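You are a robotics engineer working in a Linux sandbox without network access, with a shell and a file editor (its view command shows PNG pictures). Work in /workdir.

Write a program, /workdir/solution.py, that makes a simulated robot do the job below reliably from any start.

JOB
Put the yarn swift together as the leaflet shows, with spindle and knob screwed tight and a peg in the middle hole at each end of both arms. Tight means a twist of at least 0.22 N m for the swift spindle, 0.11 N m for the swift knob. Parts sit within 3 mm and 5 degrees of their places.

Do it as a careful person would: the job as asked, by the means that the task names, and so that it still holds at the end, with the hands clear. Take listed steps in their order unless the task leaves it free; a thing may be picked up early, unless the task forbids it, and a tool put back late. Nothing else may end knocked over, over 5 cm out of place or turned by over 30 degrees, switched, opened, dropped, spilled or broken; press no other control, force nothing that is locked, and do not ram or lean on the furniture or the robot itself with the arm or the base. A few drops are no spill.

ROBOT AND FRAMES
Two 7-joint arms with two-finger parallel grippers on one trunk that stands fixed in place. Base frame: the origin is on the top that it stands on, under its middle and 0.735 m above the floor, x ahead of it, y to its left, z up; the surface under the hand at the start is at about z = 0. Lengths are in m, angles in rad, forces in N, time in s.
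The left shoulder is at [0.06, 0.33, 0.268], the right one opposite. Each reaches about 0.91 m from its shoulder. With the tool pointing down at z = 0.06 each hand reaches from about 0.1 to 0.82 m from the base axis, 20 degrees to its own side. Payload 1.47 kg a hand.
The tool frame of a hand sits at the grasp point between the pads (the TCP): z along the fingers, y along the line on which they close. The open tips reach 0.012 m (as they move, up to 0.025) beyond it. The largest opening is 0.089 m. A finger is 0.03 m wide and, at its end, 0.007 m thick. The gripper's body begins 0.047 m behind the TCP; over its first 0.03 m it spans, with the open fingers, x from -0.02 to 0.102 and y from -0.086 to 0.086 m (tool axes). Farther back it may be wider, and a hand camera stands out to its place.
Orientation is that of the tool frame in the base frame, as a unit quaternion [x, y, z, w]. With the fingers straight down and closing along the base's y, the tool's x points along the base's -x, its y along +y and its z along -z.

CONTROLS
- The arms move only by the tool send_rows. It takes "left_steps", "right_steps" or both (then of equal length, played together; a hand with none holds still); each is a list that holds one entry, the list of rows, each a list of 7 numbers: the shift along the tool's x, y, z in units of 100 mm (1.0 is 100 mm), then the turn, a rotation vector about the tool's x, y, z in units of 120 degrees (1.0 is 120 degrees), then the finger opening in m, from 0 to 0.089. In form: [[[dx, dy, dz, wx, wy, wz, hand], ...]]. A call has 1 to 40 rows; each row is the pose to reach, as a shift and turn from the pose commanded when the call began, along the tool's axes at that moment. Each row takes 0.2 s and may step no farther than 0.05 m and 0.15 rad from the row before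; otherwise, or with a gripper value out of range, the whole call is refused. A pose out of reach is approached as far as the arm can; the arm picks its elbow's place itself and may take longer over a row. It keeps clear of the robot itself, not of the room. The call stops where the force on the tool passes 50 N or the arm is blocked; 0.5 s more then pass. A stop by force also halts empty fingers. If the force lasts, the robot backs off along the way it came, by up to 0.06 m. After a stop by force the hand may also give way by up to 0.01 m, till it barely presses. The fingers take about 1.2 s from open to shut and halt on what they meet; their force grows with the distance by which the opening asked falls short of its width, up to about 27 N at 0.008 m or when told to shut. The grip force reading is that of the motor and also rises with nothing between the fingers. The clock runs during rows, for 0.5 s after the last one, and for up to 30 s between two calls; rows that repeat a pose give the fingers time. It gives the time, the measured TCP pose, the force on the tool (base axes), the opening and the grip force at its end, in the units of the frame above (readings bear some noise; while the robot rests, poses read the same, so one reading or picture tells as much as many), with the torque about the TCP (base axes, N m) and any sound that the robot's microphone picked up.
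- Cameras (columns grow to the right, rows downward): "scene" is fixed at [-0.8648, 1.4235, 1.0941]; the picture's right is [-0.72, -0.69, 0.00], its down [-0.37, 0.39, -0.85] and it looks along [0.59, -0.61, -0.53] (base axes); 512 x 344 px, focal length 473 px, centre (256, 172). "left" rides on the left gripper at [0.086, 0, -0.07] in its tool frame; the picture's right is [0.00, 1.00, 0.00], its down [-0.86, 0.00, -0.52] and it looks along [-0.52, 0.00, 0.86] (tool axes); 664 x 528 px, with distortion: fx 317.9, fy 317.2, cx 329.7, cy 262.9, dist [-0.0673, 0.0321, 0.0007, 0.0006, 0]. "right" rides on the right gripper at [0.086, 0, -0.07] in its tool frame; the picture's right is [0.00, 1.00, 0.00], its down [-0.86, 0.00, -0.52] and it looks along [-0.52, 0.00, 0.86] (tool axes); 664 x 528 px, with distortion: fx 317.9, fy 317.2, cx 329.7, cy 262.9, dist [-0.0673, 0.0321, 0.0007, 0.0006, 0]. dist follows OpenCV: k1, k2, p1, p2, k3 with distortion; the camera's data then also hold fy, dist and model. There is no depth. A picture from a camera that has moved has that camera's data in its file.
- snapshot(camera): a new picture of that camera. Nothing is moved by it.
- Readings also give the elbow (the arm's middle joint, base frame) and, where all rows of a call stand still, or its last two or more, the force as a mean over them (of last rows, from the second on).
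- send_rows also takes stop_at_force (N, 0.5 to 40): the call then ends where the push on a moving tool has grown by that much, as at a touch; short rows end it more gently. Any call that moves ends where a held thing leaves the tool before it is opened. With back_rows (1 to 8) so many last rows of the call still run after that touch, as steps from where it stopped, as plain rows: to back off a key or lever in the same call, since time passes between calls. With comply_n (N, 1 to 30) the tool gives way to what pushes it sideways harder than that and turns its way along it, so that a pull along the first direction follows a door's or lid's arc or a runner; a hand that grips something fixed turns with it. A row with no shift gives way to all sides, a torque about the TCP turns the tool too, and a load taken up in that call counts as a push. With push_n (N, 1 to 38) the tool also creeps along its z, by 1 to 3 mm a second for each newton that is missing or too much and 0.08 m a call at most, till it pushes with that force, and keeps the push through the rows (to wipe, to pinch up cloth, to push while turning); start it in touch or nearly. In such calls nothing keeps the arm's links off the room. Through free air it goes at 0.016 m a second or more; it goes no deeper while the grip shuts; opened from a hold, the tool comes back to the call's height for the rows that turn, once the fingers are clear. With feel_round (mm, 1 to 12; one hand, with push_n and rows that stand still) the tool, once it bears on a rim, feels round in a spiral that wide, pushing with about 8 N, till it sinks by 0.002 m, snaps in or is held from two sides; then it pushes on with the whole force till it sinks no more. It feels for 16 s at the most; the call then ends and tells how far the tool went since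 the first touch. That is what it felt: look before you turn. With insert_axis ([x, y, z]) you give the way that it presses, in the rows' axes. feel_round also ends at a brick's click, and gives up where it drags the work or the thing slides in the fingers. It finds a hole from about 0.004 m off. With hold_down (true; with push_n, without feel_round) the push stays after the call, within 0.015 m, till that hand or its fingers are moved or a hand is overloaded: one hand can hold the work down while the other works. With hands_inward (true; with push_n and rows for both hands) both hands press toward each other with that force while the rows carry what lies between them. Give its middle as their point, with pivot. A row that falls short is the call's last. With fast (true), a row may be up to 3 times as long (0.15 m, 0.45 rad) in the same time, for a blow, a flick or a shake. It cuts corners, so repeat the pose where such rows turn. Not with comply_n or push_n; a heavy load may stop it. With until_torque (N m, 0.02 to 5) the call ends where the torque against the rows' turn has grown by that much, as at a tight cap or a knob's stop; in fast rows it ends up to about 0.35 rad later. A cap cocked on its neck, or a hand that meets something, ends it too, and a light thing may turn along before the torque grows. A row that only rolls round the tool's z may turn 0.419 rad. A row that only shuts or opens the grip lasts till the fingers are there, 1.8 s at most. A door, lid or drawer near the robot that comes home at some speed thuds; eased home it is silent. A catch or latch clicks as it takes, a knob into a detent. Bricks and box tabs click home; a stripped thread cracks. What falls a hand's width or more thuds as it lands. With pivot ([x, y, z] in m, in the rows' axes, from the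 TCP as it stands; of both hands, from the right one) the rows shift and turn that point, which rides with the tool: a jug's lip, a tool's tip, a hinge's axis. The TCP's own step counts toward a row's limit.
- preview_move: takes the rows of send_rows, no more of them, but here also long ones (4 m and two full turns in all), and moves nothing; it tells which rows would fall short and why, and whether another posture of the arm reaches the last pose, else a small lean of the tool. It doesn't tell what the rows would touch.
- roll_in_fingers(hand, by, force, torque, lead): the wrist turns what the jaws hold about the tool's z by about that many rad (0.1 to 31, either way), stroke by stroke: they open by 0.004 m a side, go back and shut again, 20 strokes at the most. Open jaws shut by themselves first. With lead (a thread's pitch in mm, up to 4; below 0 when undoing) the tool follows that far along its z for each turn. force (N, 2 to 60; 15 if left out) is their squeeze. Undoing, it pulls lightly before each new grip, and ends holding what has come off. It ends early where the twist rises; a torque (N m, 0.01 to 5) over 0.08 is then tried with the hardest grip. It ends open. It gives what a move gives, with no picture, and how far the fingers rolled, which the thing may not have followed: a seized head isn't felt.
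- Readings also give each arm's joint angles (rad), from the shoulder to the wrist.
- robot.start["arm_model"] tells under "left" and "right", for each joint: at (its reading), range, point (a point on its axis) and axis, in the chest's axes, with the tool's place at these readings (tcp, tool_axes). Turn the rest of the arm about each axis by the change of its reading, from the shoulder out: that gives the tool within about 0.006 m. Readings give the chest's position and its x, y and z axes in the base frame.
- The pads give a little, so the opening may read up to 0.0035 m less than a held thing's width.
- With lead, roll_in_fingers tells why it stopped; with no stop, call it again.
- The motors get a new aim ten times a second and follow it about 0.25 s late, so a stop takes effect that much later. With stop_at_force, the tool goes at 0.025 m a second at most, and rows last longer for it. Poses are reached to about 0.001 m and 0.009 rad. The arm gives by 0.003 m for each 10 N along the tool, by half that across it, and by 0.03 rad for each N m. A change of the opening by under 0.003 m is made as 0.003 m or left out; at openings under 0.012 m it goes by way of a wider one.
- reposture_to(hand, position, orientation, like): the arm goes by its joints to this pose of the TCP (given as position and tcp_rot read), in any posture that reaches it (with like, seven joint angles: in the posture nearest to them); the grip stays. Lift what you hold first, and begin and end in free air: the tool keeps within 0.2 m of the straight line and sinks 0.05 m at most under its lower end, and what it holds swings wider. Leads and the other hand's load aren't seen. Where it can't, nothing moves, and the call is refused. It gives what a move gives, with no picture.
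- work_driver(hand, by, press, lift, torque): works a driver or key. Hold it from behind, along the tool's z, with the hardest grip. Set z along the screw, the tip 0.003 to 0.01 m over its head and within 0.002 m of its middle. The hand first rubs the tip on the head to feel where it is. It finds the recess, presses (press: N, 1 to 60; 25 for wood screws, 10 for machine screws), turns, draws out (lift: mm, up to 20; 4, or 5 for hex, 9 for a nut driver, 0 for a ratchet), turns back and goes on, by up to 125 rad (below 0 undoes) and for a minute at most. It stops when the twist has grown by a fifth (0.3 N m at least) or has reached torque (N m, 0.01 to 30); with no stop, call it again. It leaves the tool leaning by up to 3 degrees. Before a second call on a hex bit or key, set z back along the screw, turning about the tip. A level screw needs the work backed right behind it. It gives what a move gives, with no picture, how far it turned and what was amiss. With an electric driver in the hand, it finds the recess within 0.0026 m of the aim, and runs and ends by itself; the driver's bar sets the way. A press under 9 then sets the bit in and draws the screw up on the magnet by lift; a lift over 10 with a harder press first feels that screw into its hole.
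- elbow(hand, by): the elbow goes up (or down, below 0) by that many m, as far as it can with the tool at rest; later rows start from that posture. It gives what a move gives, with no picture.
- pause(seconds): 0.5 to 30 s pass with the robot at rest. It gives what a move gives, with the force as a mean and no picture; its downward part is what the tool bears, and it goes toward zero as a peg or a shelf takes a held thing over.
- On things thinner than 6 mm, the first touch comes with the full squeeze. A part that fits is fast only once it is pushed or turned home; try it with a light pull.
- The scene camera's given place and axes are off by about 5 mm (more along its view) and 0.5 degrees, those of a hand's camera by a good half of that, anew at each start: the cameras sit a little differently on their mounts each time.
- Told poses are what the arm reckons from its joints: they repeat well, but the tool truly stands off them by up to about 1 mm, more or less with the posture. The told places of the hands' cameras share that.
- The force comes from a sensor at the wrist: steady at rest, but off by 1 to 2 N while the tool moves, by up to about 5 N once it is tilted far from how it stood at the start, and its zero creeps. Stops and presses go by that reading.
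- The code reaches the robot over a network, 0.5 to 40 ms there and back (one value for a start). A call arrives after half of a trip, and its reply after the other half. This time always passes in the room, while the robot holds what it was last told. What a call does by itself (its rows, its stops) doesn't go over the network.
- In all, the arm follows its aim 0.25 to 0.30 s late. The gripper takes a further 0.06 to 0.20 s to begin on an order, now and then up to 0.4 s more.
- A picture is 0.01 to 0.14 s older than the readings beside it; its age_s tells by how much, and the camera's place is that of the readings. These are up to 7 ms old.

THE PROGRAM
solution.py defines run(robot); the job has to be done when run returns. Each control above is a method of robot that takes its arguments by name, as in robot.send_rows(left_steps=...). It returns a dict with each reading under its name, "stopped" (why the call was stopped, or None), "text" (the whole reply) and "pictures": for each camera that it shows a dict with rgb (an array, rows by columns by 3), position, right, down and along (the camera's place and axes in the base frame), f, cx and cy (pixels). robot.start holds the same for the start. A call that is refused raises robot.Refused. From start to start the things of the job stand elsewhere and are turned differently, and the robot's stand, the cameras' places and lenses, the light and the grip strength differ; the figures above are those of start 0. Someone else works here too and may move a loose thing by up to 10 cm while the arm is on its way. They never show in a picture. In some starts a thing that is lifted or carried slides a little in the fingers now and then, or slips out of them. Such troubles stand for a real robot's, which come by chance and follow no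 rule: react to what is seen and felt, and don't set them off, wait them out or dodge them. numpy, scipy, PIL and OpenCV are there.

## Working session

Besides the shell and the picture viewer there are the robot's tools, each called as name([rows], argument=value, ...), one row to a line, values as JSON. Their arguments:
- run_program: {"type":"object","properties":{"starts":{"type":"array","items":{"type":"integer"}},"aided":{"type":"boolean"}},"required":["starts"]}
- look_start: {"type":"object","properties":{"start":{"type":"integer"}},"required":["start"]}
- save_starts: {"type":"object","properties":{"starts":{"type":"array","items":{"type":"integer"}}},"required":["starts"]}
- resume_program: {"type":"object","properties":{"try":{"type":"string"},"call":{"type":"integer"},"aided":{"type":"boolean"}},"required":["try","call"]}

Start 0 reads:
time: 0.0
left_position: [0.0839, 0.7299, 0.328]
left_tcp_rot: [0.0, 1.0, 0.0, 0.001]
left_wrist_force: [0.0, 0.0, 0.0]
left_ft_torque: [0.0, 0.0, 0.0]
left_width: 0.0888
left_finger_force: 0.0
left_joint angles: [-1.414, -0.267, -0.084, 2.03, -0.021, 1.379, 1.651]
left_elbow: [0.051, 0.304, 0.5641]
right_position: [0.4614, 0.0355, 0.269]
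right_tcp_rot: [0.0, 1.0, 0.0, 0.0]
right_wrist_force: [0.0, 0.0, 0.0]
right_ft_torque: [0.0, 0.0, 0.0]
right_width: 0.0888
right_finger_force: 0.1
right_joint angles: [0.641, 0.227, 0.11, 1.642, -0.026, 1.274, -2.386]
right_elbow: [0.1502, -0.2551, 0.542]
chest position: [0.0001, 0.0001, 0.2679]
chest axes: [[1.0, 0.0, 0.0], [0.0, 1.0, 0.0], [0.0, 0.0, 1.0]]
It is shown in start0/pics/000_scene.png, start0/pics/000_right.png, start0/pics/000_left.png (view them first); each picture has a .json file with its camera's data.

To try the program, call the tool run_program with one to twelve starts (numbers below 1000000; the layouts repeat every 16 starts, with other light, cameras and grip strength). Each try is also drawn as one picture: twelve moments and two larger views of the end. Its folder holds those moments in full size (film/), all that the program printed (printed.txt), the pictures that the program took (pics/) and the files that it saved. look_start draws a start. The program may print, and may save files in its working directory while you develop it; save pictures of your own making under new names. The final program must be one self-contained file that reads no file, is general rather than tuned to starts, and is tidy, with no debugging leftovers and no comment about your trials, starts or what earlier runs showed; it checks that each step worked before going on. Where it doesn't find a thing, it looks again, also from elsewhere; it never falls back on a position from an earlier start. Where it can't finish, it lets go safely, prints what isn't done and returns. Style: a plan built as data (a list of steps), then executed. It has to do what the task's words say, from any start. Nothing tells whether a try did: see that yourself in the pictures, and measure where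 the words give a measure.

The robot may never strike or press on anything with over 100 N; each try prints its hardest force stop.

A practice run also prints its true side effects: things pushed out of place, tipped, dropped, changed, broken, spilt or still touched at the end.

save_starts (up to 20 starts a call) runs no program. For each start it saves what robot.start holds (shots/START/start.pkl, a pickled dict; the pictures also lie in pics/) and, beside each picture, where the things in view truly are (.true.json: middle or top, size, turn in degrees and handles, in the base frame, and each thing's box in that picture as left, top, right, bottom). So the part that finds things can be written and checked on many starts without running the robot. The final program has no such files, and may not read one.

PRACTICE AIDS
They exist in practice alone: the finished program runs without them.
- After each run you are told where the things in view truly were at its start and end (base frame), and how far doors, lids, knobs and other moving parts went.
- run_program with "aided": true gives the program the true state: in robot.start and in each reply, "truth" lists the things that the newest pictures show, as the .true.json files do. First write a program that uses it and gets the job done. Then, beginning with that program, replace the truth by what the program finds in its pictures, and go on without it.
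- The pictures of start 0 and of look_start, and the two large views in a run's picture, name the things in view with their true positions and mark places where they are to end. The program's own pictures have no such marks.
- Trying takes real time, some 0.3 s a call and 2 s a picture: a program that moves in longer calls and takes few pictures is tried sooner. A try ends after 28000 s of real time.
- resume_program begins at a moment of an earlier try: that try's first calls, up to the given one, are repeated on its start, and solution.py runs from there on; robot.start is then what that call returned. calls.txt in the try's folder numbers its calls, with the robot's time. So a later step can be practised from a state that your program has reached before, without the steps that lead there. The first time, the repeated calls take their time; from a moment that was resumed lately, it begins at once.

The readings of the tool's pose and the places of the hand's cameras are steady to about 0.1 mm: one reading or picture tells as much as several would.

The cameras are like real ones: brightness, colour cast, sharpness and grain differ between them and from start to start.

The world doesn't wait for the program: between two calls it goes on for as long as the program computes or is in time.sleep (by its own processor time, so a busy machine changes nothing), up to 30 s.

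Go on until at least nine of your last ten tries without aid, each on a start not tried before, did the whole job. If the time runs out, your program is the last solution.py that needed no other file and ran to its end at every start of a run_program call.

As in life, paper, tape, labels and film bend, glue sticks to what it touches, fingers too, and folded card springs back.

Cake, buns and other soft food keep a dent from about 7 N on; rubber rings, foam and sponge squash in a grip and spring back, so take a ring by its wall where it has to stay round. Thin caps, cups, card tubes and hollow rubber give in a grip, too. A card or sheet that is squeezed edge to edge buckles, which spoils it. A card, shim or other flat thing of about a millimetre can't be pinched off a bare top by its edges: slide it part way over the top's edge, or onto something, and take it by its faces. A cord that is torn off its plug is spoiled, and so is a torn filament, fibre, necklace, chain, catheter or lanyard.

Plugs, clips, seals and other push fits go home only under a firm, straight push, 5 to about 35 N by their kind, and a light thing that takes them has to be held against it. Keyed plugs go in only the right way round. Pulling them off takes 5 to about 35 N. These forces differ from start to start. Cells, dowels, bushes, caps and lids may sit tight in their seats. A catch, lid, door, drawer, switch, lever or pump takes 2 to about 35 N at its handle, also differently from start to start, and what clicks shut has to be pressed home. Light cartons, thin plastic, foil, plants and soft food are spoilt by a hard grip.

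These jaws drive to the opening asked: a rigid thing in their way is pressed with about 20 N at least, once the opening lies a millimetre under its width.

```bash
cd /workdir; ls -laR . | head -50; cat start0/pics/*.json
```

```text
.:
total 16
drwxr-xr-x  4 agent agent 4096 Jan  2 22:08 .
drwxr-xr-x 22 root  root  4096 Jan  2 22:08 ..
drwxr-xr-x  2 agent agent 4096 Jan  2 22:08 pics
drwxr-xr-x  3 agent agent 4096 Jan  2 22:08 start0

./pics:
total 8
drwxr-xr-x 2 agent agent 4096 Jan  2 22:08 .
drwxr-xr-x 4 agent agent 4096 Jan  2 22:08 ..

./start0:
total 12
drwxr-xr-x 3 agent agent 4096 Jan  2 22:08 .
drwxr-xr-x 4 agent agent 4096 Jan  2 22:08 ..
drwxr-xr-x 2 agent agent 4096 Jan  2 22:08 pics

./start0/pics:
total 1372
drwxr-xr-x 2 agent agent   4096 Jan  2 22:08 .
drwxr-xr-x 3 agent agent   4096 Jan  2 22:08 ..
-rw-r--r-- 1 agent agent    273 Jan  1  1970 000_left.json
-rw-r--r-- 1 agent agent 543919 Jan  1  1970 000_left.png
-rw-r--r-- 1 agent agent    273 Jan  1  1970 000_right.json
-rw-r--r-- 1 agent agent 507873 Jan  1  1970 000_right.png
-rw-r--r-- 1 agent agent    198 Jan  1  1970 000_scene.json
-rw-r--r-- 1 agent agent 327982 Jan  1  1970 000_scene.png
{"position": [-0.0021, 0.7292, 0.3979], "right": [0.001, 1.0, 0.0026], "down": [0.8558, -0.0023, 0.5173], "along": [0.5173, 0.0017, -0.8558], "f": 317.9, "cx": 329.7, "cy": 262.9, "fy": 317.2, "dist": [-0.0673, 0.0321, 0.0007, 0.0006, 0], "model": "radial", "age_s": 0.103}{"position": [0.3753, 0.0356, 0.3398], "right": [0.0016, 1.0, 0.0018], "down": [0.8563, -0.0023, 0.5164], "along": [0.5165, 0.0008, -0.8563], "f": 317.9, "cx": 329.7, "cy": 262.9, "fy": 317.2, "dist": [-0.0673, 0.0321, 0.0007, 0.0006, 0], "model": "radial", "age_s": 0.114}{"position": [-0.8648, 1.4235, 1.0941], "right": [-0.7208, -0.6931, 0.0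], "down": [-0.3702, 0.385, -0.8454], "along": [0.586, -0.6094, -0.5341], "f": 472.6, "cx": 256.0, "cy": 172.0, "age_s": 0.118}
```

View /workdir/start0/pics/000_scene.png

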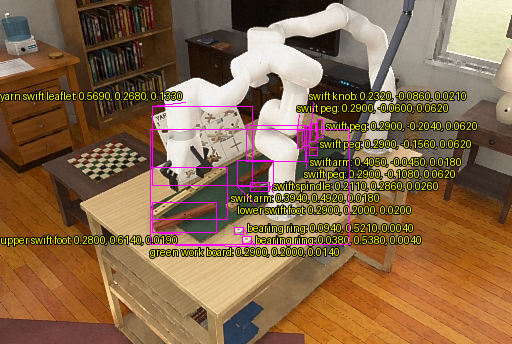

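View /workdir/start0/pics/000_right.png

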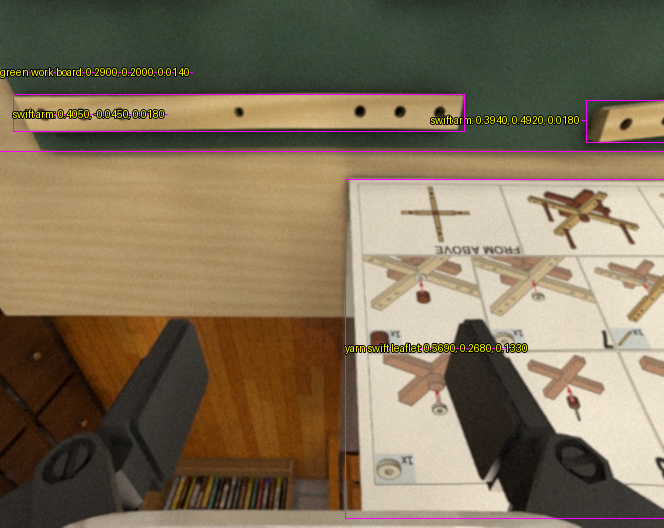

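View /workdir/start0/pics/000_left.png

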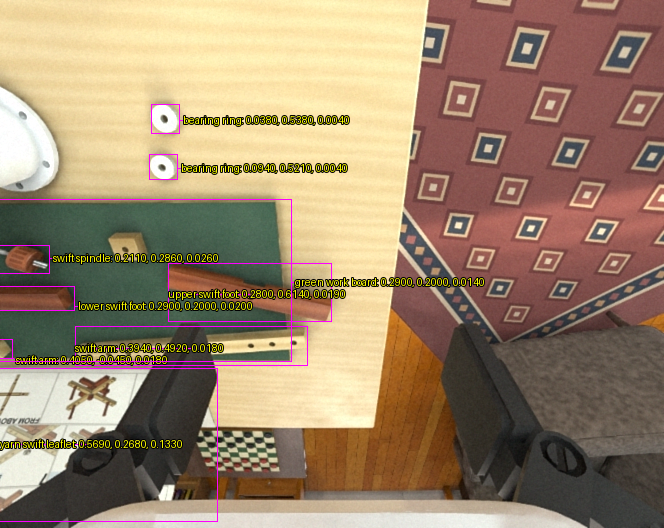

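save_starts(starts=[0,1,2,3,4,5,6,7,8,9,10,11,12,13,14,15])

```text
shots/0: start.pkl, pics/000_scene.true.json, pics/000_right.true.json, pics/000_left.true.json
shots/1: start.pkl, pics/000_scene.true.json, pics/000_right.true.json, pics/000_left.true.json
shots/2: start.pkl, pics/000_scene.true.json, pics/000_right.true.json, pics/000_left.true.json
shots/3: start.pkl, pics/000_scene.true.json, pics/000_right.true.json, pics/000_left.true.json
shots/4: start.pkl, pics/000_scene.true.json, pics/000_right.true.json, pics/000_left.true.json
shots/5: start.pkl, pics/000_scene.true.json, pics/000_right.true.json, pics/000_left.true.json
shots/6: start.pkl, pics/000_scene.true.json, pics/000_right.true.json, pics/000_left.true.json
shots/7: start.pkl, pics/000_scene.true.json, pics/000_right.true.json, pics/000_left.true.json
shots/8: start.pkl, pics/000_scene.true.json, pics/000_right.true.json, pics/000_left.true.json
shots/9: start.pkl, pics/000_scene.true.json, pics/000_right.true.json, pics/000_left.true.json
shots/10: start.pkl, pics/000_scene.true.json, pics/000_right.true.json, pics/000_left.true.json
shots/11: start.pkl, pics/000_scene.true.json, pics/000_right.true.json, pics/000_left.true.json
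shots/12: start.pkl, pics/000_scene.true.json, pics/000_right.true.json, pics/000_left.true.json
shots/13: start.pkl, pics/000_scene.true.json, pics/000_right.true.json, pics/000_left.true.json
shots/14: start.pkl, pics/000_scene.true.json, pics/000_right.true.json, pics/000_left.true.json
shots/15: start.pkl, pics/000_scene.true.json, pics/000_right.true.json, pics/000_left.true.json
```

```bash
cd /workdir; ls -R shots | head -30; for f in shots/0/pics/*.true.json; do echo $f; cat $f; echo; done; nproc; free -g; python3 -V; python3 -c "import cv2,scipy,numpy;print(cv2.__version__,scipy.__version__,numpy.__version__)"; pip list 2>/dev/null
```

```text
shots:
0
1
10
11
12
13
14
15
2
3
4
5
6
7
8
9

shots/0:
pics
start.pkl

shots/0/pics:
000_left.json
000_left.png
000_left.true.json
000_right.json
000_right.png
000_right.true.json
000_scene.json
shots/0/pics/000_left.true.json
{"time_s": 0.0, "things": [{"name": "upper swift foot", "centre": [0.28, 0.614, 0.019], "size": [0.24, 0.032, 0.022], "yaw": -106.0, "tilt": 1, "foot_top_z": [0.006, 0.032], "box": [168, 263, 331, 321]}, {"name": "bearing ring", "centre": [0.094, 0.521, 0.004], "size": [0.03, 0.03, 0.008], "yaw": 94.0, "tilt": 0, "foot_top_z": [0.0, 0.008], "box": [149, 154, 177, 179]}, {"name": "bearing ring", "centre": [0.038, 0.538, 0.004], "size": [0.03, 0.03, 0.008], "yaw": -152.0, "tilt": 0, "foot_top_z": [0.0, 0.008], "box": [151, 104, 179, 133]}, {"name": "swift arm", "centre": [0.394, 0.492, 0.018], "size": [0.4, 0.028, 0.018], "yaw": -84.0, "tilt": 0, "foot_top_z": [0.009, 0.027], "box": [75, 326, 307, 365]}, {"name": "swift arm", "centre": [0.405, -0.045, 0.018], "size": [0.4, 0.028, 0.018], "yaw": -90.0, "tilt": 180, "foot_top_z": [0.009, 0.027], "box": [-8, 339, 12, 358]}, {"name": "swift peg", "centre":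 [0.29, -0.06, 0.062], "size": [0.02, 0.02, 0.101], "yaw": -90.0, "tilt": 0, "foot_top_z": [0.011, 0.112]}, {"name": "swift peg", "centre": [0.29, -0.108, 0.062], "size": [0.02, 0.02, 0.101], "yaw": -90.0, "tilt": 0, "foot_top_z": [0.011, 0.112]}, {"name": "swift peg", "centre": [0.29, -0.156, 0.062], "size": [0.02, 0.02, 0.101], "yaw": -90.0, "tilt": 0, "foot_top_z": [0.011, 0.112]}, {"name": "swift peg", "centre": [0.29, -0.204, 0.062], "size": [0.02, 0.02, 0.101], "yaw": -90.0, "tilt": 0, "foot_top_z": [0.011, 0.112]}, {"name": "swift spindle", "centre": [0.211, 0.286, 0.026], "size": [0.034, 0.034, 0.085], "yaw": -87.0, "tilt": 90, "foot_top_z": [0.009, 0.043], "box": [-7, 245, 49, 273]}, {"name": "swift knob", "centre": [0.232, -0.086, 0.021], "size": [0.032, 0.032, 0.024], "yaw": -77.0, "tilt": 0, "foot_top_z": [0.009, 0.033]}, {"name": "yarn swift leaflet", "centre": [0.569, 0.268, 0.133], "size": [0.42, 0.193, 0.265], "yaw": -90.0, "tilt": 0, "foot_top_z": [0.0, 0.265], "box": [-15, 368, 217, 521]}, {"name": "lower swift foot", "centre": [0.29, 0.2, 0.02], "size": [0.24, 0.032, 0.022], "yaw": -90.0, "tilt": 0, "foot_top_z": [0.009, 0.031], "box": [-7, 286, 74, 310]}, {"name": "green work board", "centre": [0.29, 0.2, 0.014], "size": [0.92, 0.3, 0.028], "yaw": -90.0, "tilt": 0, "foot_top_z": [0.0, 0.028], "box": [-8, 199, 291, 361]}]}
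shots/0/pics/000_right.true.json
{"time_s": 0.0, "things": [{"name": "upper swift foot", "centre": [0.28, 0.614, 0.019], "size": [0.24, 0.032, 0.022], "yaw": -106.0, "tilt": 1, "foot_top_z": [0.006, 0.032]}, {"name": "bearing ring", "centre": [0.094, 0.521, 0.004], "size": [0.03, 0.03, 0.008], "yaw": 94.0, "tilt": 0, "foot_top_z": [0.0, 0.008]}, {"name": "bearing ring", "centre": [0.038, 0.538, 0.004], "size": [0.03, 0.03, 0.008], "yaw": -152.0, "tilt": 0, "foot_top_z": [0.0, 0.008]}, {"name": "swift arm", "centre": [0.394, 0.492, 0.018], "size": [0.4, 0.028, 0.018], "yaw": -84.0, "tilt": 0, "foot_top_z": [0.009, 0.027], "box": [586, 100, 670, 142]}, {"name": "swift arm", "centre": [0.405, -0.045, 0.018], "size": [0.4, 0.028, 0.018], "yaw": -90.0, "tilt": 180, "foot_top_z": [0.009, 0.027], "box": [13, 94, 464, 131]}, {"name": "swift peg", "centre": [0.29, -0.06, 0.062], "size": [0.02, 0.02, 0.101], "yaw": -90.0, "tilt": 0, "foot_top_z": [0.011, 0.112]}, {"name": "swift peg", "centre": [0.29, -0.108, 0.062], "size": [0.02, 0.02, 0.101], "yaw": -90.0, "tilt": 0, "foot_top_z": [0.011, 0.112]}, {"name": "swift peg", "centre": [0.29, -0.156, 0.062], "size": [0.02, 0.02, 0.101], "yaw": -90.0, "tilt": 0, "foot_top_z": [0.011, 0.112]}, {"name": "swift peg", "centre": [0.29, -0.204, 0.062], "size": [0.02, 0.02, 0.101], "yaw": -90.0, "tilt": 0, "foot_top_z": [0.011, 0.112]}, {"name": "swift spindle", "centre": [0.211, 0.286, 0.026], "size": [0.034, 0.034, 0.085], "yaw": -87.0, "tilt": 90, "foot_top_z": [0.009, 0.043]}, {"name": "swift knob", "centre": [0.232, -0.086, 0.021], "size": [0.032, 0.032, 0.024], "yaw": -77.0, "tilt": 0, "foot_top_z": [0.009, 0.033]}, {"name": "yarn swift leaflet", "centre": [0.569, 0.268, 0.133], "size": [0.42, 0.193, 0.265], "yaw": -90.0, "tilt": 0, "foot_top_z":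 [0.0, 0.265], "box": [345, 179, 676, 518]}, {"name": "lower swift foot", "centre": [0.29, 0.2, 0.02], "size": [0.24, 0.032, 0.022], "yaw": -90.0, "tilt": 0, "foot_top_z": [0.009, 0.031]}, {"name": "green work board", "centre": [0.29, 0.2, 0.014], "size": [0.92, 0.3, 0.028], "yaw": -90.0, "tilt": 0, "foot_top_z": [0.0, 0.028], "box": [-16, -9, 677, 151]}]}
shots/0/pics/000_scene.true.json
{"time_s": 0.0, "things": [{"name": "upper swift foot", "centre": [0.28, 0.614, 0.019], "size": [0.24, 0.032, 0.022], "yaw": -106.0, "tilt": 1, "foot_top_z": [0.006, 0.032], "box": [152, 202, 216, 232]}, {"name": "bearing ring", "centre": [0.094, 0.521, 0.004], "size": [0.03, 0.03, 0.008], "yaw": 94.0, "tilt": 0, "foot_top_z": [0.0, 0.008], "box": [234, 227, 243, 234]}, {"name": "bearing ring", "centre": [0.038, 0.538, 0.004], "size": [0.03, 0.03, 0.008], "yaw": -152.0, "tilt": 0, "foot_top_z": [0.0, 0.008], "box": [242, 236, 251, 243]}, {"name": "swift arm", "centre": [0.394, 0.492, 0.018], "size": [0.4, 0.028, 0.018], "yaw": -84.0, "tilt": 0, "foot_top_z": [0.009, 0.027], "box": [150, 167, 227, 219]}, {"name": "swift arm", "centre": [0.405, -0.045, 0.018], "size": [0.4, 0.028, 0.018], "yaw": -90.0, "tilt": 180, "foot_top_z": [0.009, 0.027], "box": [246, 125, 306, 161]}, {"name": "swift peg", "centre": [0.29, -0.06, 0.062], "size": [0.02, 0.02, 0.101], "yaw": -90.0, "tilt": 0, "foot_top_z": [0.011, 0.112], "box": [297, 130, 302, 148]}, {"name": "swift peg", "centre": [0.29, -0.108, 0.062], "size": [0.02, 0.02, 0.101], "yaw": -90.0, "tilt": 0, "foot_top_z": [0.011, 0.112], "box": [304, 126, 309, 145]}, {"name": "swift peg", "centre": [0.29, -0.156, 0.062], "size": [0.02, 0.02, 0.101], "yaw": -90.0, "tilt": 0, "foot_top_z": [0.011, 0.112], "box": [310, 123, 316, 141]}, {"name": "swift peg",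 "centre": [0.29, -0.204, 0.062], "size": [0.02, 0.02, 0.101], "yaw": -90.0, "tilt": 0, "foot_top_z": [0.011, 0.112], "box": [317, 119, 322, 137]}, {"name": "swift spindle", "centre": [0.211, 0.286, 0.026], "size": [0.034, 0.034, 0.085], "yaw": -87.0, "tilt": 90, "foot_top_z": [0.009, 0.043], "box": [250, 182, 269, 191]}, {"name": "swift knob", "centre": [0.232, -0.086, 0.021], "size": [0.032, 0.032, 0.024], "yaw": -77.0, "tilt": 0, "foot_top_z": [0.009, 0.033], "box": [309, 147, 317, 155]}, {"name": "yarn swift leaflet", "centre": [0.569, 0.268, 0.133], "size": [0.42, 0.193, 0.265], "yaw": -90.0, "tilt": 0, "foot_top_z": [0.0, 0.265], "box": [152, 106, 252, 185]}, {"name": "lower swift foot", "centre": [0.29, 0.2, 0.02], "size": [0.24, 0.032, 0.022], "yaw": -90.0, "tilt": 0, "foot_top_z": [0.009, 0.031], "box": [237, 160, 273, 186]}, {"name": "green work board", "centre": [0.29, 0.2, 0.014], "size": [0.92, 0.3, 0.028], "yaw": -90.0, "tilt": 0, "foot_top_z": [0.0, 0.028], "box": [150, 129, 349, 244]}]}
2
               total        used        free      shared  buff/cache   available
Mem:               3           0           3           0           0           3
Swap:              0           0           0
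Python 3.13.15
4.12.0 1.16.1 2.3.5
```

```bash
cd /workdir; cat > tab.py <<'E'
import json,glob,sys
for s in range(16):
    t=json.load(open(f'shots/{s}/pics/000_scene.true.json'))['things']
    print('---',s)
    for x in sorted(t,key=lambda x:x['name']):
        print(f"  {x['name'][-14:]:15s}",x['centre'],x['size'] if s<2 or 1 else '',x['yaw'],x['tilt'],x['foot_top_z'],{k:v for k,v in x.items() if k not in('name','centre','size','yaw','tilt','foot_top_z','box')} or '')
E
python3 tab.py | head -64; python3 -c "
import pickle
d=pickle.load(open('shots/0/start.pkl','rb'))
for k,v in d.items():
    if k!='pictures': print(k,v)
print({k:{a:(b if a!='rgb' else b.shape) for a,b in v.items()} for k,v in d['pictures'].items()})
"
```

```text
--- 0
  bearing ring    [0.094, 0.521, 0.004] [0.03, 0.03, 0.008] 94.0 0 [0.0, 0.008] 
  bearing ring    [0.038, 0.538, 0.004] [0.03, 0.03, 0.008] -152.0 0 [0.0, 0.008] 
  een work board  [0.29, 0.2, 0.014] [0.92, 0.3, 0.028] -90.0 0 [0.0, 0.028] 
  wer swift foot  [0.29, 0.2, 0.02] [0.24, 0.032, 0.022] -90.0 0 [0.009, 0.031] 
  swift arm       [0.394, 0.492, 0.018] [0.4, 0.028, 0.018] -84.0 0 [0.009, 0.027] 
  swift arm       [0.405, -0.045, 0.018] [0.4, 0.028, 0.018] -90.0 180 [0.009, 0.027] 
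  swift knob      [0.232, -0.086, 0.021] [0.032, 0.032, 0.024] -77.0 0 [0.009, 0.033] 
  swift peg       [0.29, -0.06, 0.062] [0.02, 0.02, 0.101] -90.0 0 [0.011, 0.112] 
  swift peg       [0.29, -0.108, 0.062] [0.02, 0.02, 0.101] -90.0 0 [0.011, 0.112] 
  swift peg       [0.29, -0.156, 0.062] [0.02, 0.02, 0.101] -90.0 0 [0.011, 0.112] 
  swift peg       [0.29, -0.204, 0.062] [0.02, 0.02, 0.101] -90.0 0 [0.011, 0.112] 
  swift spindle   [0.211, 0.286, 0.026] [0.034, 0.034, 0.085] -87.0 90 [0.009, 0.043] 
  per swift foot  [0.28, 0.614, 0.019] [0.24, 0.032, 0.022] -106.0 1 [0.006, 0.032] 
   swift leaflet  [0.569, 0.268, 0.133] [0.42, 0.193, 0.265] -90.0 0 [0.0, 0.265] 
--- 1
  bearing ring    [0.245, 0.327, 0.013] [0.03, 0.03, 0.008] 41.0 0 [0.009, 0.017] 
  bearing ring    [0.178, 0.334, 0.009] [0.03, 0.03, 0.008] -132.0 21 [-0.003, 0.02] 
  een work board  [0.34, -0.05, 0.014] [0.92, 0.3, 0.028] -90.0 0 [0.0, 0.028] 
  wer swift foot  [0.34, -0.05, 0.02] [0.24, 0.032, 0.022] -90.0 0 [0.009, 0.031] 
  swift arm       [0.455, 0.195, 0.018] [0.4, 0.028, 0.018] -90.0 0 [0.009, 0.027] 
  swift arm       [0.455, -0.295, 0.018] [0.4, 0.028, 0.018] -90.0 180 [0.009, 0.027] 
  swift knob      [0.244, -0.331, 0.021] [0.032, 0.032, 0.024] -78.0 0 [0.009, 0.033] 
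  swift peg       [0.34, -0.31, 0.062] [0.02, 0.02, 0.101] -90.0 0 [0.011, 0.112] 
  swift peg       [0.34, -0.358, 0.062] [0.02, 0.02, 0.101] -90.0 0 [0.011, 0.112] 
  swift peg       [0.34, -0.406, 0.062] [0.02, 0.02, 0.101] -90.0 0 [0.011, 0.112] 
  swift peg       [0.34, -0.454, 0.062] [0.02, 0.02, 0.101] -90.0 0 [0.011, 0.112] 
  swift spindle   [0.214, 0.096, 0.026] [0.034, 0.034, 0.085] -78.0 90 [0.009, 0.043] 
  per swift foot  [0.35, 0.376, 0.019] [0.24, 0.032, 0.022] 65.0 1 [0.006, 0.032] 
   swift leaflet  [0.616, -0.146, 0.133] [0.42, 0.193, 0.265] -92.0 0 [0.0, 0.265] 
--- 2
  bearing ring    [0.158, 0.517, 0.013] [0.03, 0.03, 0.008] -175.0 0 [0.009, 0.017] 
  bearing ring    [0.037, 0.532, 0.004] [0.03, 0.03, 0.008] 64.0 0 [0.0, 0.008] 
  een work board  [0.29, 0.2, 0.014] [0.92, 0.3, 0.028] -90.0 0 [0.0, 0.028] 
  wer swift foot  [0.29, 0.2, 0.02] [0.24, 0.032, 0.022] -90.0 0 [0.009, 0.031] 
  swift arm       [0.363, 0.5, 0.018] [0.4, 0.028, 0.018] -82.0 0 [0.009, 0.027] 
  swift arm       [0.405, -0.045, 0.018] [0.4, 0.028, 0.018] -90.0 180 [0.009, 0.027] 
  swift peg       [0.29, -0.06, 0.062] [0.02, 0.02, 0.101] -90.0 0 [0.011, 0.112] 
  swift peg       [0.29, -0.108, 0.062] [0.02, 0.02, 0.101] -90.0 0 [0.011, 0.112] 
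  swift peg       [0.29, -0.156, 0.062] [0.02, 0.02, 0.101] -90.0 0 [0.011, 0.112] 
  swift peg       [0.29, -0.204, 0.062] [0.02, 0.02, 0.101] -90.0 0 [0.011, 0.112] 
  swift spindle   [0.265, 0.505, 0.026] [0.034, 0.034, 0.085] 170.0 90 [0.009, 0.043] 
  per swift foot  [0.192, 0.233, 0.02] [0.24, 0.032, 0.022] -88.0 0 [0.009, 0.031] 
   swift leaflet  [0.564, 0.216, 0.133] [0.42, 0.193, 0.265] -92.0 0 [0.0, 0.265] 
--- 3
  bearing ring    [0.199, 0.237, 0.013] [0.03, 0.03, 0.008] -158.0 0 [0.009, 0.017] 
  bearing ring    [0.185, 0.288, 0.011] [0.03, 0.03, 0.008] -176.0 31 [-0.001, 0.023] 
  een work board  [0.34, -0.05, 0.014] [0.92, 0.3, 0.028] -90.0 0 [0.0, 0.028] 
  wer swift foot  [0.34, -0.05, 0.02] [0.24, 0.032, 0.022] -90.0 0 [0.009, 0.031] 
  swift arm       [0.455, 0.195, 0.018] [0.4, 0.028, 0.018] -90.0 0 [0.009, 0.027] 
  swift arm       [0.455, -0.295, 0.018] [0.4, 0.028, 0.018] -90.0 180 [0.009, 0.027] 
  swift knob      [0.26, -0.351, 0.021] [0.032, 0.032, 0.024] 46.0 0 [0.009, 0.033] 
  swift peg       [0.34, -0.31, 0.062] [0.02, 0.02, 0.101] -90.0 0 [0.011, 0.112] 
  swift peg       [0.34, -0.358, 0.062] [0.02, 0.02, 0.101] -90.0 0 [0.011, 0.112] 
  swift peg       [0.34, -0.406, 0.062] [0.02, 0.02, 0.101] -90.0 0 [0.011, 0.112] 
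  swift peg       [0.34, -0.454, 0.062] [0.02, 0.02, 0.101] -90.0 0 [0.011, 0.112] 
  swift spindle   [0.28, 0.114, 0.026] [0.034, 0.034, 0.085] -1.0 90 [0.009, 0.043] 
  per swift foot  [0.298, 0.387, 0.018] [0.24, 0.032, 0.022] -85.0 1 [0.005, 0.032] 
   swift leaflet  [0.61, -0.085, 0.133] [0.42, 0.193, 0.265] -88.0 0 [0.0, 0.265] 
--- 4
  bearing ring    [0.172, 0.353, 0.004] [0.03, 0.03, 0.008] -43.0 0 [0.0, 0.008] 
  een work board  [0.34, 0.05, 0.014] [0.92, 0.3, 0.028] -90.0 0 [0.0, 0.028] 
  wer swift foot  [0.34, 0.05, 0.02] [0.24, 0.032, 0.022] -90.0 0 [0.009, 0.031] 
  swift arm       [0.455, 0.295, 0.018] [0.4, 0.028, 0.018] -90.0 0 [0.009, 0.027] 
stopped None
text time: 0.0
left_position: [0.0839, 0.7299, 0.328]
left_tcp_rot: [0.0, 1.0, 0.0, 0.001]
left_wrist_force: [0.0, 0.0, 0.0]
left_ft_torque: [0.0, 0.0, 0.0]
left_width: 0.0888
left_finger_force: 0.0
left_joint angles: [-1.414, -0.267, -0.084, 2.03, -0.021, 1.379, 1.651]
left_elbow: [0.051, 0.304, 0.5641]
right_position: [0.4614, 0.0355, 0.269]
right_tcp_rot: [0.0, 1.0, 0.0, 0.0]
right_wrist_force: [0.0, 0.0, 0.0]
right_ft_torque: [0.0, 0.0, 0.0]
right_width: 0.0888
right_finger_force: 0.1
right_joint angles: [0.641, 0.227, 0.11, 1.642, -0.026, 1.274, -2.386]
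right_elbow: [0.1502, -0.2551, 0.542]
chest position: [0.0001, 0.0001, 0.2679]
chest axes: [[1.0, 0.0, 0.0], [0.0, 1.0, 0.0], [0.0, 0.0, 1.0]]
time 0.0
left_position [0.0839, 0.7299, 0.328]
left_tcp_rot [0.0, 1.0, 0.0, 0.001]
left_wrist_force [0.0, 0.0, 0.0]
left_ft_torque [0.0, 0.0, 0.0]
left_width 0.0888
left_finger_force 0.0
left_joint angles [-1.414, -0.267, -0.084, 2.03, -0.021, 1.379, 1.651]
left_elbow [0.051, 0.304, 0.5641]
right_position [0.4614, 0.0355, 0.269]
right_tcp_rot [0.0, 1.0, 0.0, 0.0]
right_wrist_force [0.0, 0.0, 0.0]
right_ft_torque [0.0, 0.0, 0.0]
right_width 0.0888
right_finger_force 0.1
right_joint angles [0.641, 0.227, 0.11, 1.642, -0.026, 1.274, -2.386]
right_elbow [0.1502, -0.2551, 0.542]
chest position [0.0001, 0.0001, 0.2679]
chest axes [[1.0, 0.0, 0.0], [0.0, 1.0, 0.0], [0.0, 0.0, 1.0]]
arm_model {'left': {'at': [-1.41424, -0.26773, -0.0843, 2.02999, -0.02164, 1.37829, 1.65073], 'range': [[-3.05433, 3.05433], [-2.02458, 2.05949], [-3.05433, 3.05433], [-0.05236, 3.15905], [-3.05433, 3.05433], [-1.65806, 3.10669], [-3.05433, 3.05433]], 'point': [[0.06, 0.33, 0.0], [0.06, 0.33, 0.0], [0.0479, 0.2534, 0.2826], [0.0514, 0.3039, 0.2964], [0.0776, 0.654, 0.307], [0.0776, 0.654, 0.307], [0.0837, 0.7297, 0.21]], 'axis': [[0.0, 0.0, -1.0], [-0.9878, 0.156, 0.0], [0.0413, 0.2614, -0.9644], [-0.9969, 0.0752, -0.0223], [-0.0781, -0.9785, 0.1911], [-0.9968, 0.0794, -0.001], [-0.001, -0.0002, 1.0]], 'slides': [False, False, False, False, False, False, False], 'tcp': [0.0839, 0.7298, 0.0602], 'tool_axes': [[-1.0, -0.0004, -0.001], [-0.0004, 1.0, 0.0002], [0.001, 0.0002, -1.0]]}, 'right': {'at': [0.64141, 0.22707, 0.1103, 1.64148, -0.02601, 1.27479, -2.38517], 'range': [[-3.05433, 3.05433], [-2.02458, 2.05949], [-3.05433, 3.05433], [-0.05236, 3.15905], [-3.05433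, 3.05433], [-1.65806, 3.10669], [-3.05433, 3.05433]], 'point': [[0.06, -0.33, 0.0], [0.06, -0.33, 0.0], [0.1129, -0.2905, 0.2855], [0.1501, -0.2555, 0.2738], [0.4062, -0.0166, 0.2478], [0.4062, -0.0166, 0.2478], [0.4615, 0.0355, 0.1508]], 'axis': [[0.0, 0.0, 1.0], [-0.5983, 0.8013, 0.0], [0.1804, 0.1347, 0.9743], [-0.6806, 0.7323, 0.0248], [0.6956, 0.6564, -0.292], [-0.6863, 0.7273, -0.0001], [-0.0002, -0.0003, -1.0]], 'slides': [False, False, False, False, False, False, False], 'tcp': [0.4614, 0.0355, 0.001], 'tool_axes': [[-1.0, 0.0, 0.0002], [0.0, 1.0, -0.0003], [-0.0002, -0.0003, -1.0]]}}
{'scene': {'position': array([-0.8648,  1.4235,  1.0941]), 'right': array([-0.7208, -0.6931,  0.    ]), 'down': array([-0.3702,  0.385 , -0.8454]), 'along': array([ 0.586 , -0.6094, -0.5341]), 'f': 472.6, 'cx': 256.0, 'cy': 172.0, 'age_s': 0.118, 'rgb': (344, 512, 3)}, 'right': {'position': array([0.3753, 0.0356, 0.3398]), 'right': array([0.0016, 1.    , 0.0018]), 'down': array([ 0.8563, -0.0023,  0.5164]), 'along': array([ 5.165e-01,  8.000e-04, -8.563e-01]), 'f': 317.9, 'cx': 329.7, 'cy': 262.9, 'fy': 317.2, 'dist': array([-0.0673,  0.0321,  0.0007,  0.0006,  0.    ]), 'model': 'radial', 'age_s': 0.114, 'rgb': (528, 664, 3)}, 'left': {'position': array([-0.0021,  0.7292,  0.3979]), 'right': array([0.001 , 1.    , 0.0026]), 'down': array([ 0.8558, -0.0023,  0.5173]), 'along': array([ 0.5173,  0.0017, -0.8558]), 'f': 317.9, 'cx': 329.7, 'cy': 262.9, 'fy': 317.2, 'dist': array([-0.0673,  0.0321,  0.0007,  0.0006,  0.    ]), 'model': 'radial', 'age_s': 0.103, 'rgb': (528, 664, 3)}}Traceback (most recent call last):
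  File "/workdir/tab.py", line 6, in <module>
    print(f"  {x['name'][-14:]:15s}",x['centre'],x['size'] if s<2 or 1 else '',x['yaw'],x['tilt'],x['foot_top_z'],{k:v for k,v in x.items() if k not in('name','centre','size','yaw','tilt','foot_top_z','box')} or '')
    ~~~~~^^^^^^^^^^^^^^^^^^^^^^^^^^^^^^^^^^^^^^^^^^^^^^^^^^^^^^^^^^^^^^^^^^^^^^^^^^^^^^^^^^^^^^^^^^^^^^^^^^^^^^^^^^^^^^^^^^^^^^^^^^^^^^^^^^^^^^^^^^^^^^^^^^^^^^^^^^^^^^^^^^^^^^^^^^^^^^^^^^^^^^^^^^^^^^^^^^^^^^^^^^^^^^
BrokenPipeError: [Errno 32] Broken pipe
```

```bash
cd /workdir; python3 -c "
from PIL import Image
for cam in ['left','right']:
  for part in range(2):
    W=Image.new('RGB',(664*3,528*3))
    for i in range(9):
        s=part*9+i
        if s<16: W.paste(Image.open(f'shots/{s}/pics/000_{cam}.png'),(664*(i%3),528*(i//3)))
    W.save(f'pics/m_{cam}{part}.png')
"
```

```text
(no output)
```

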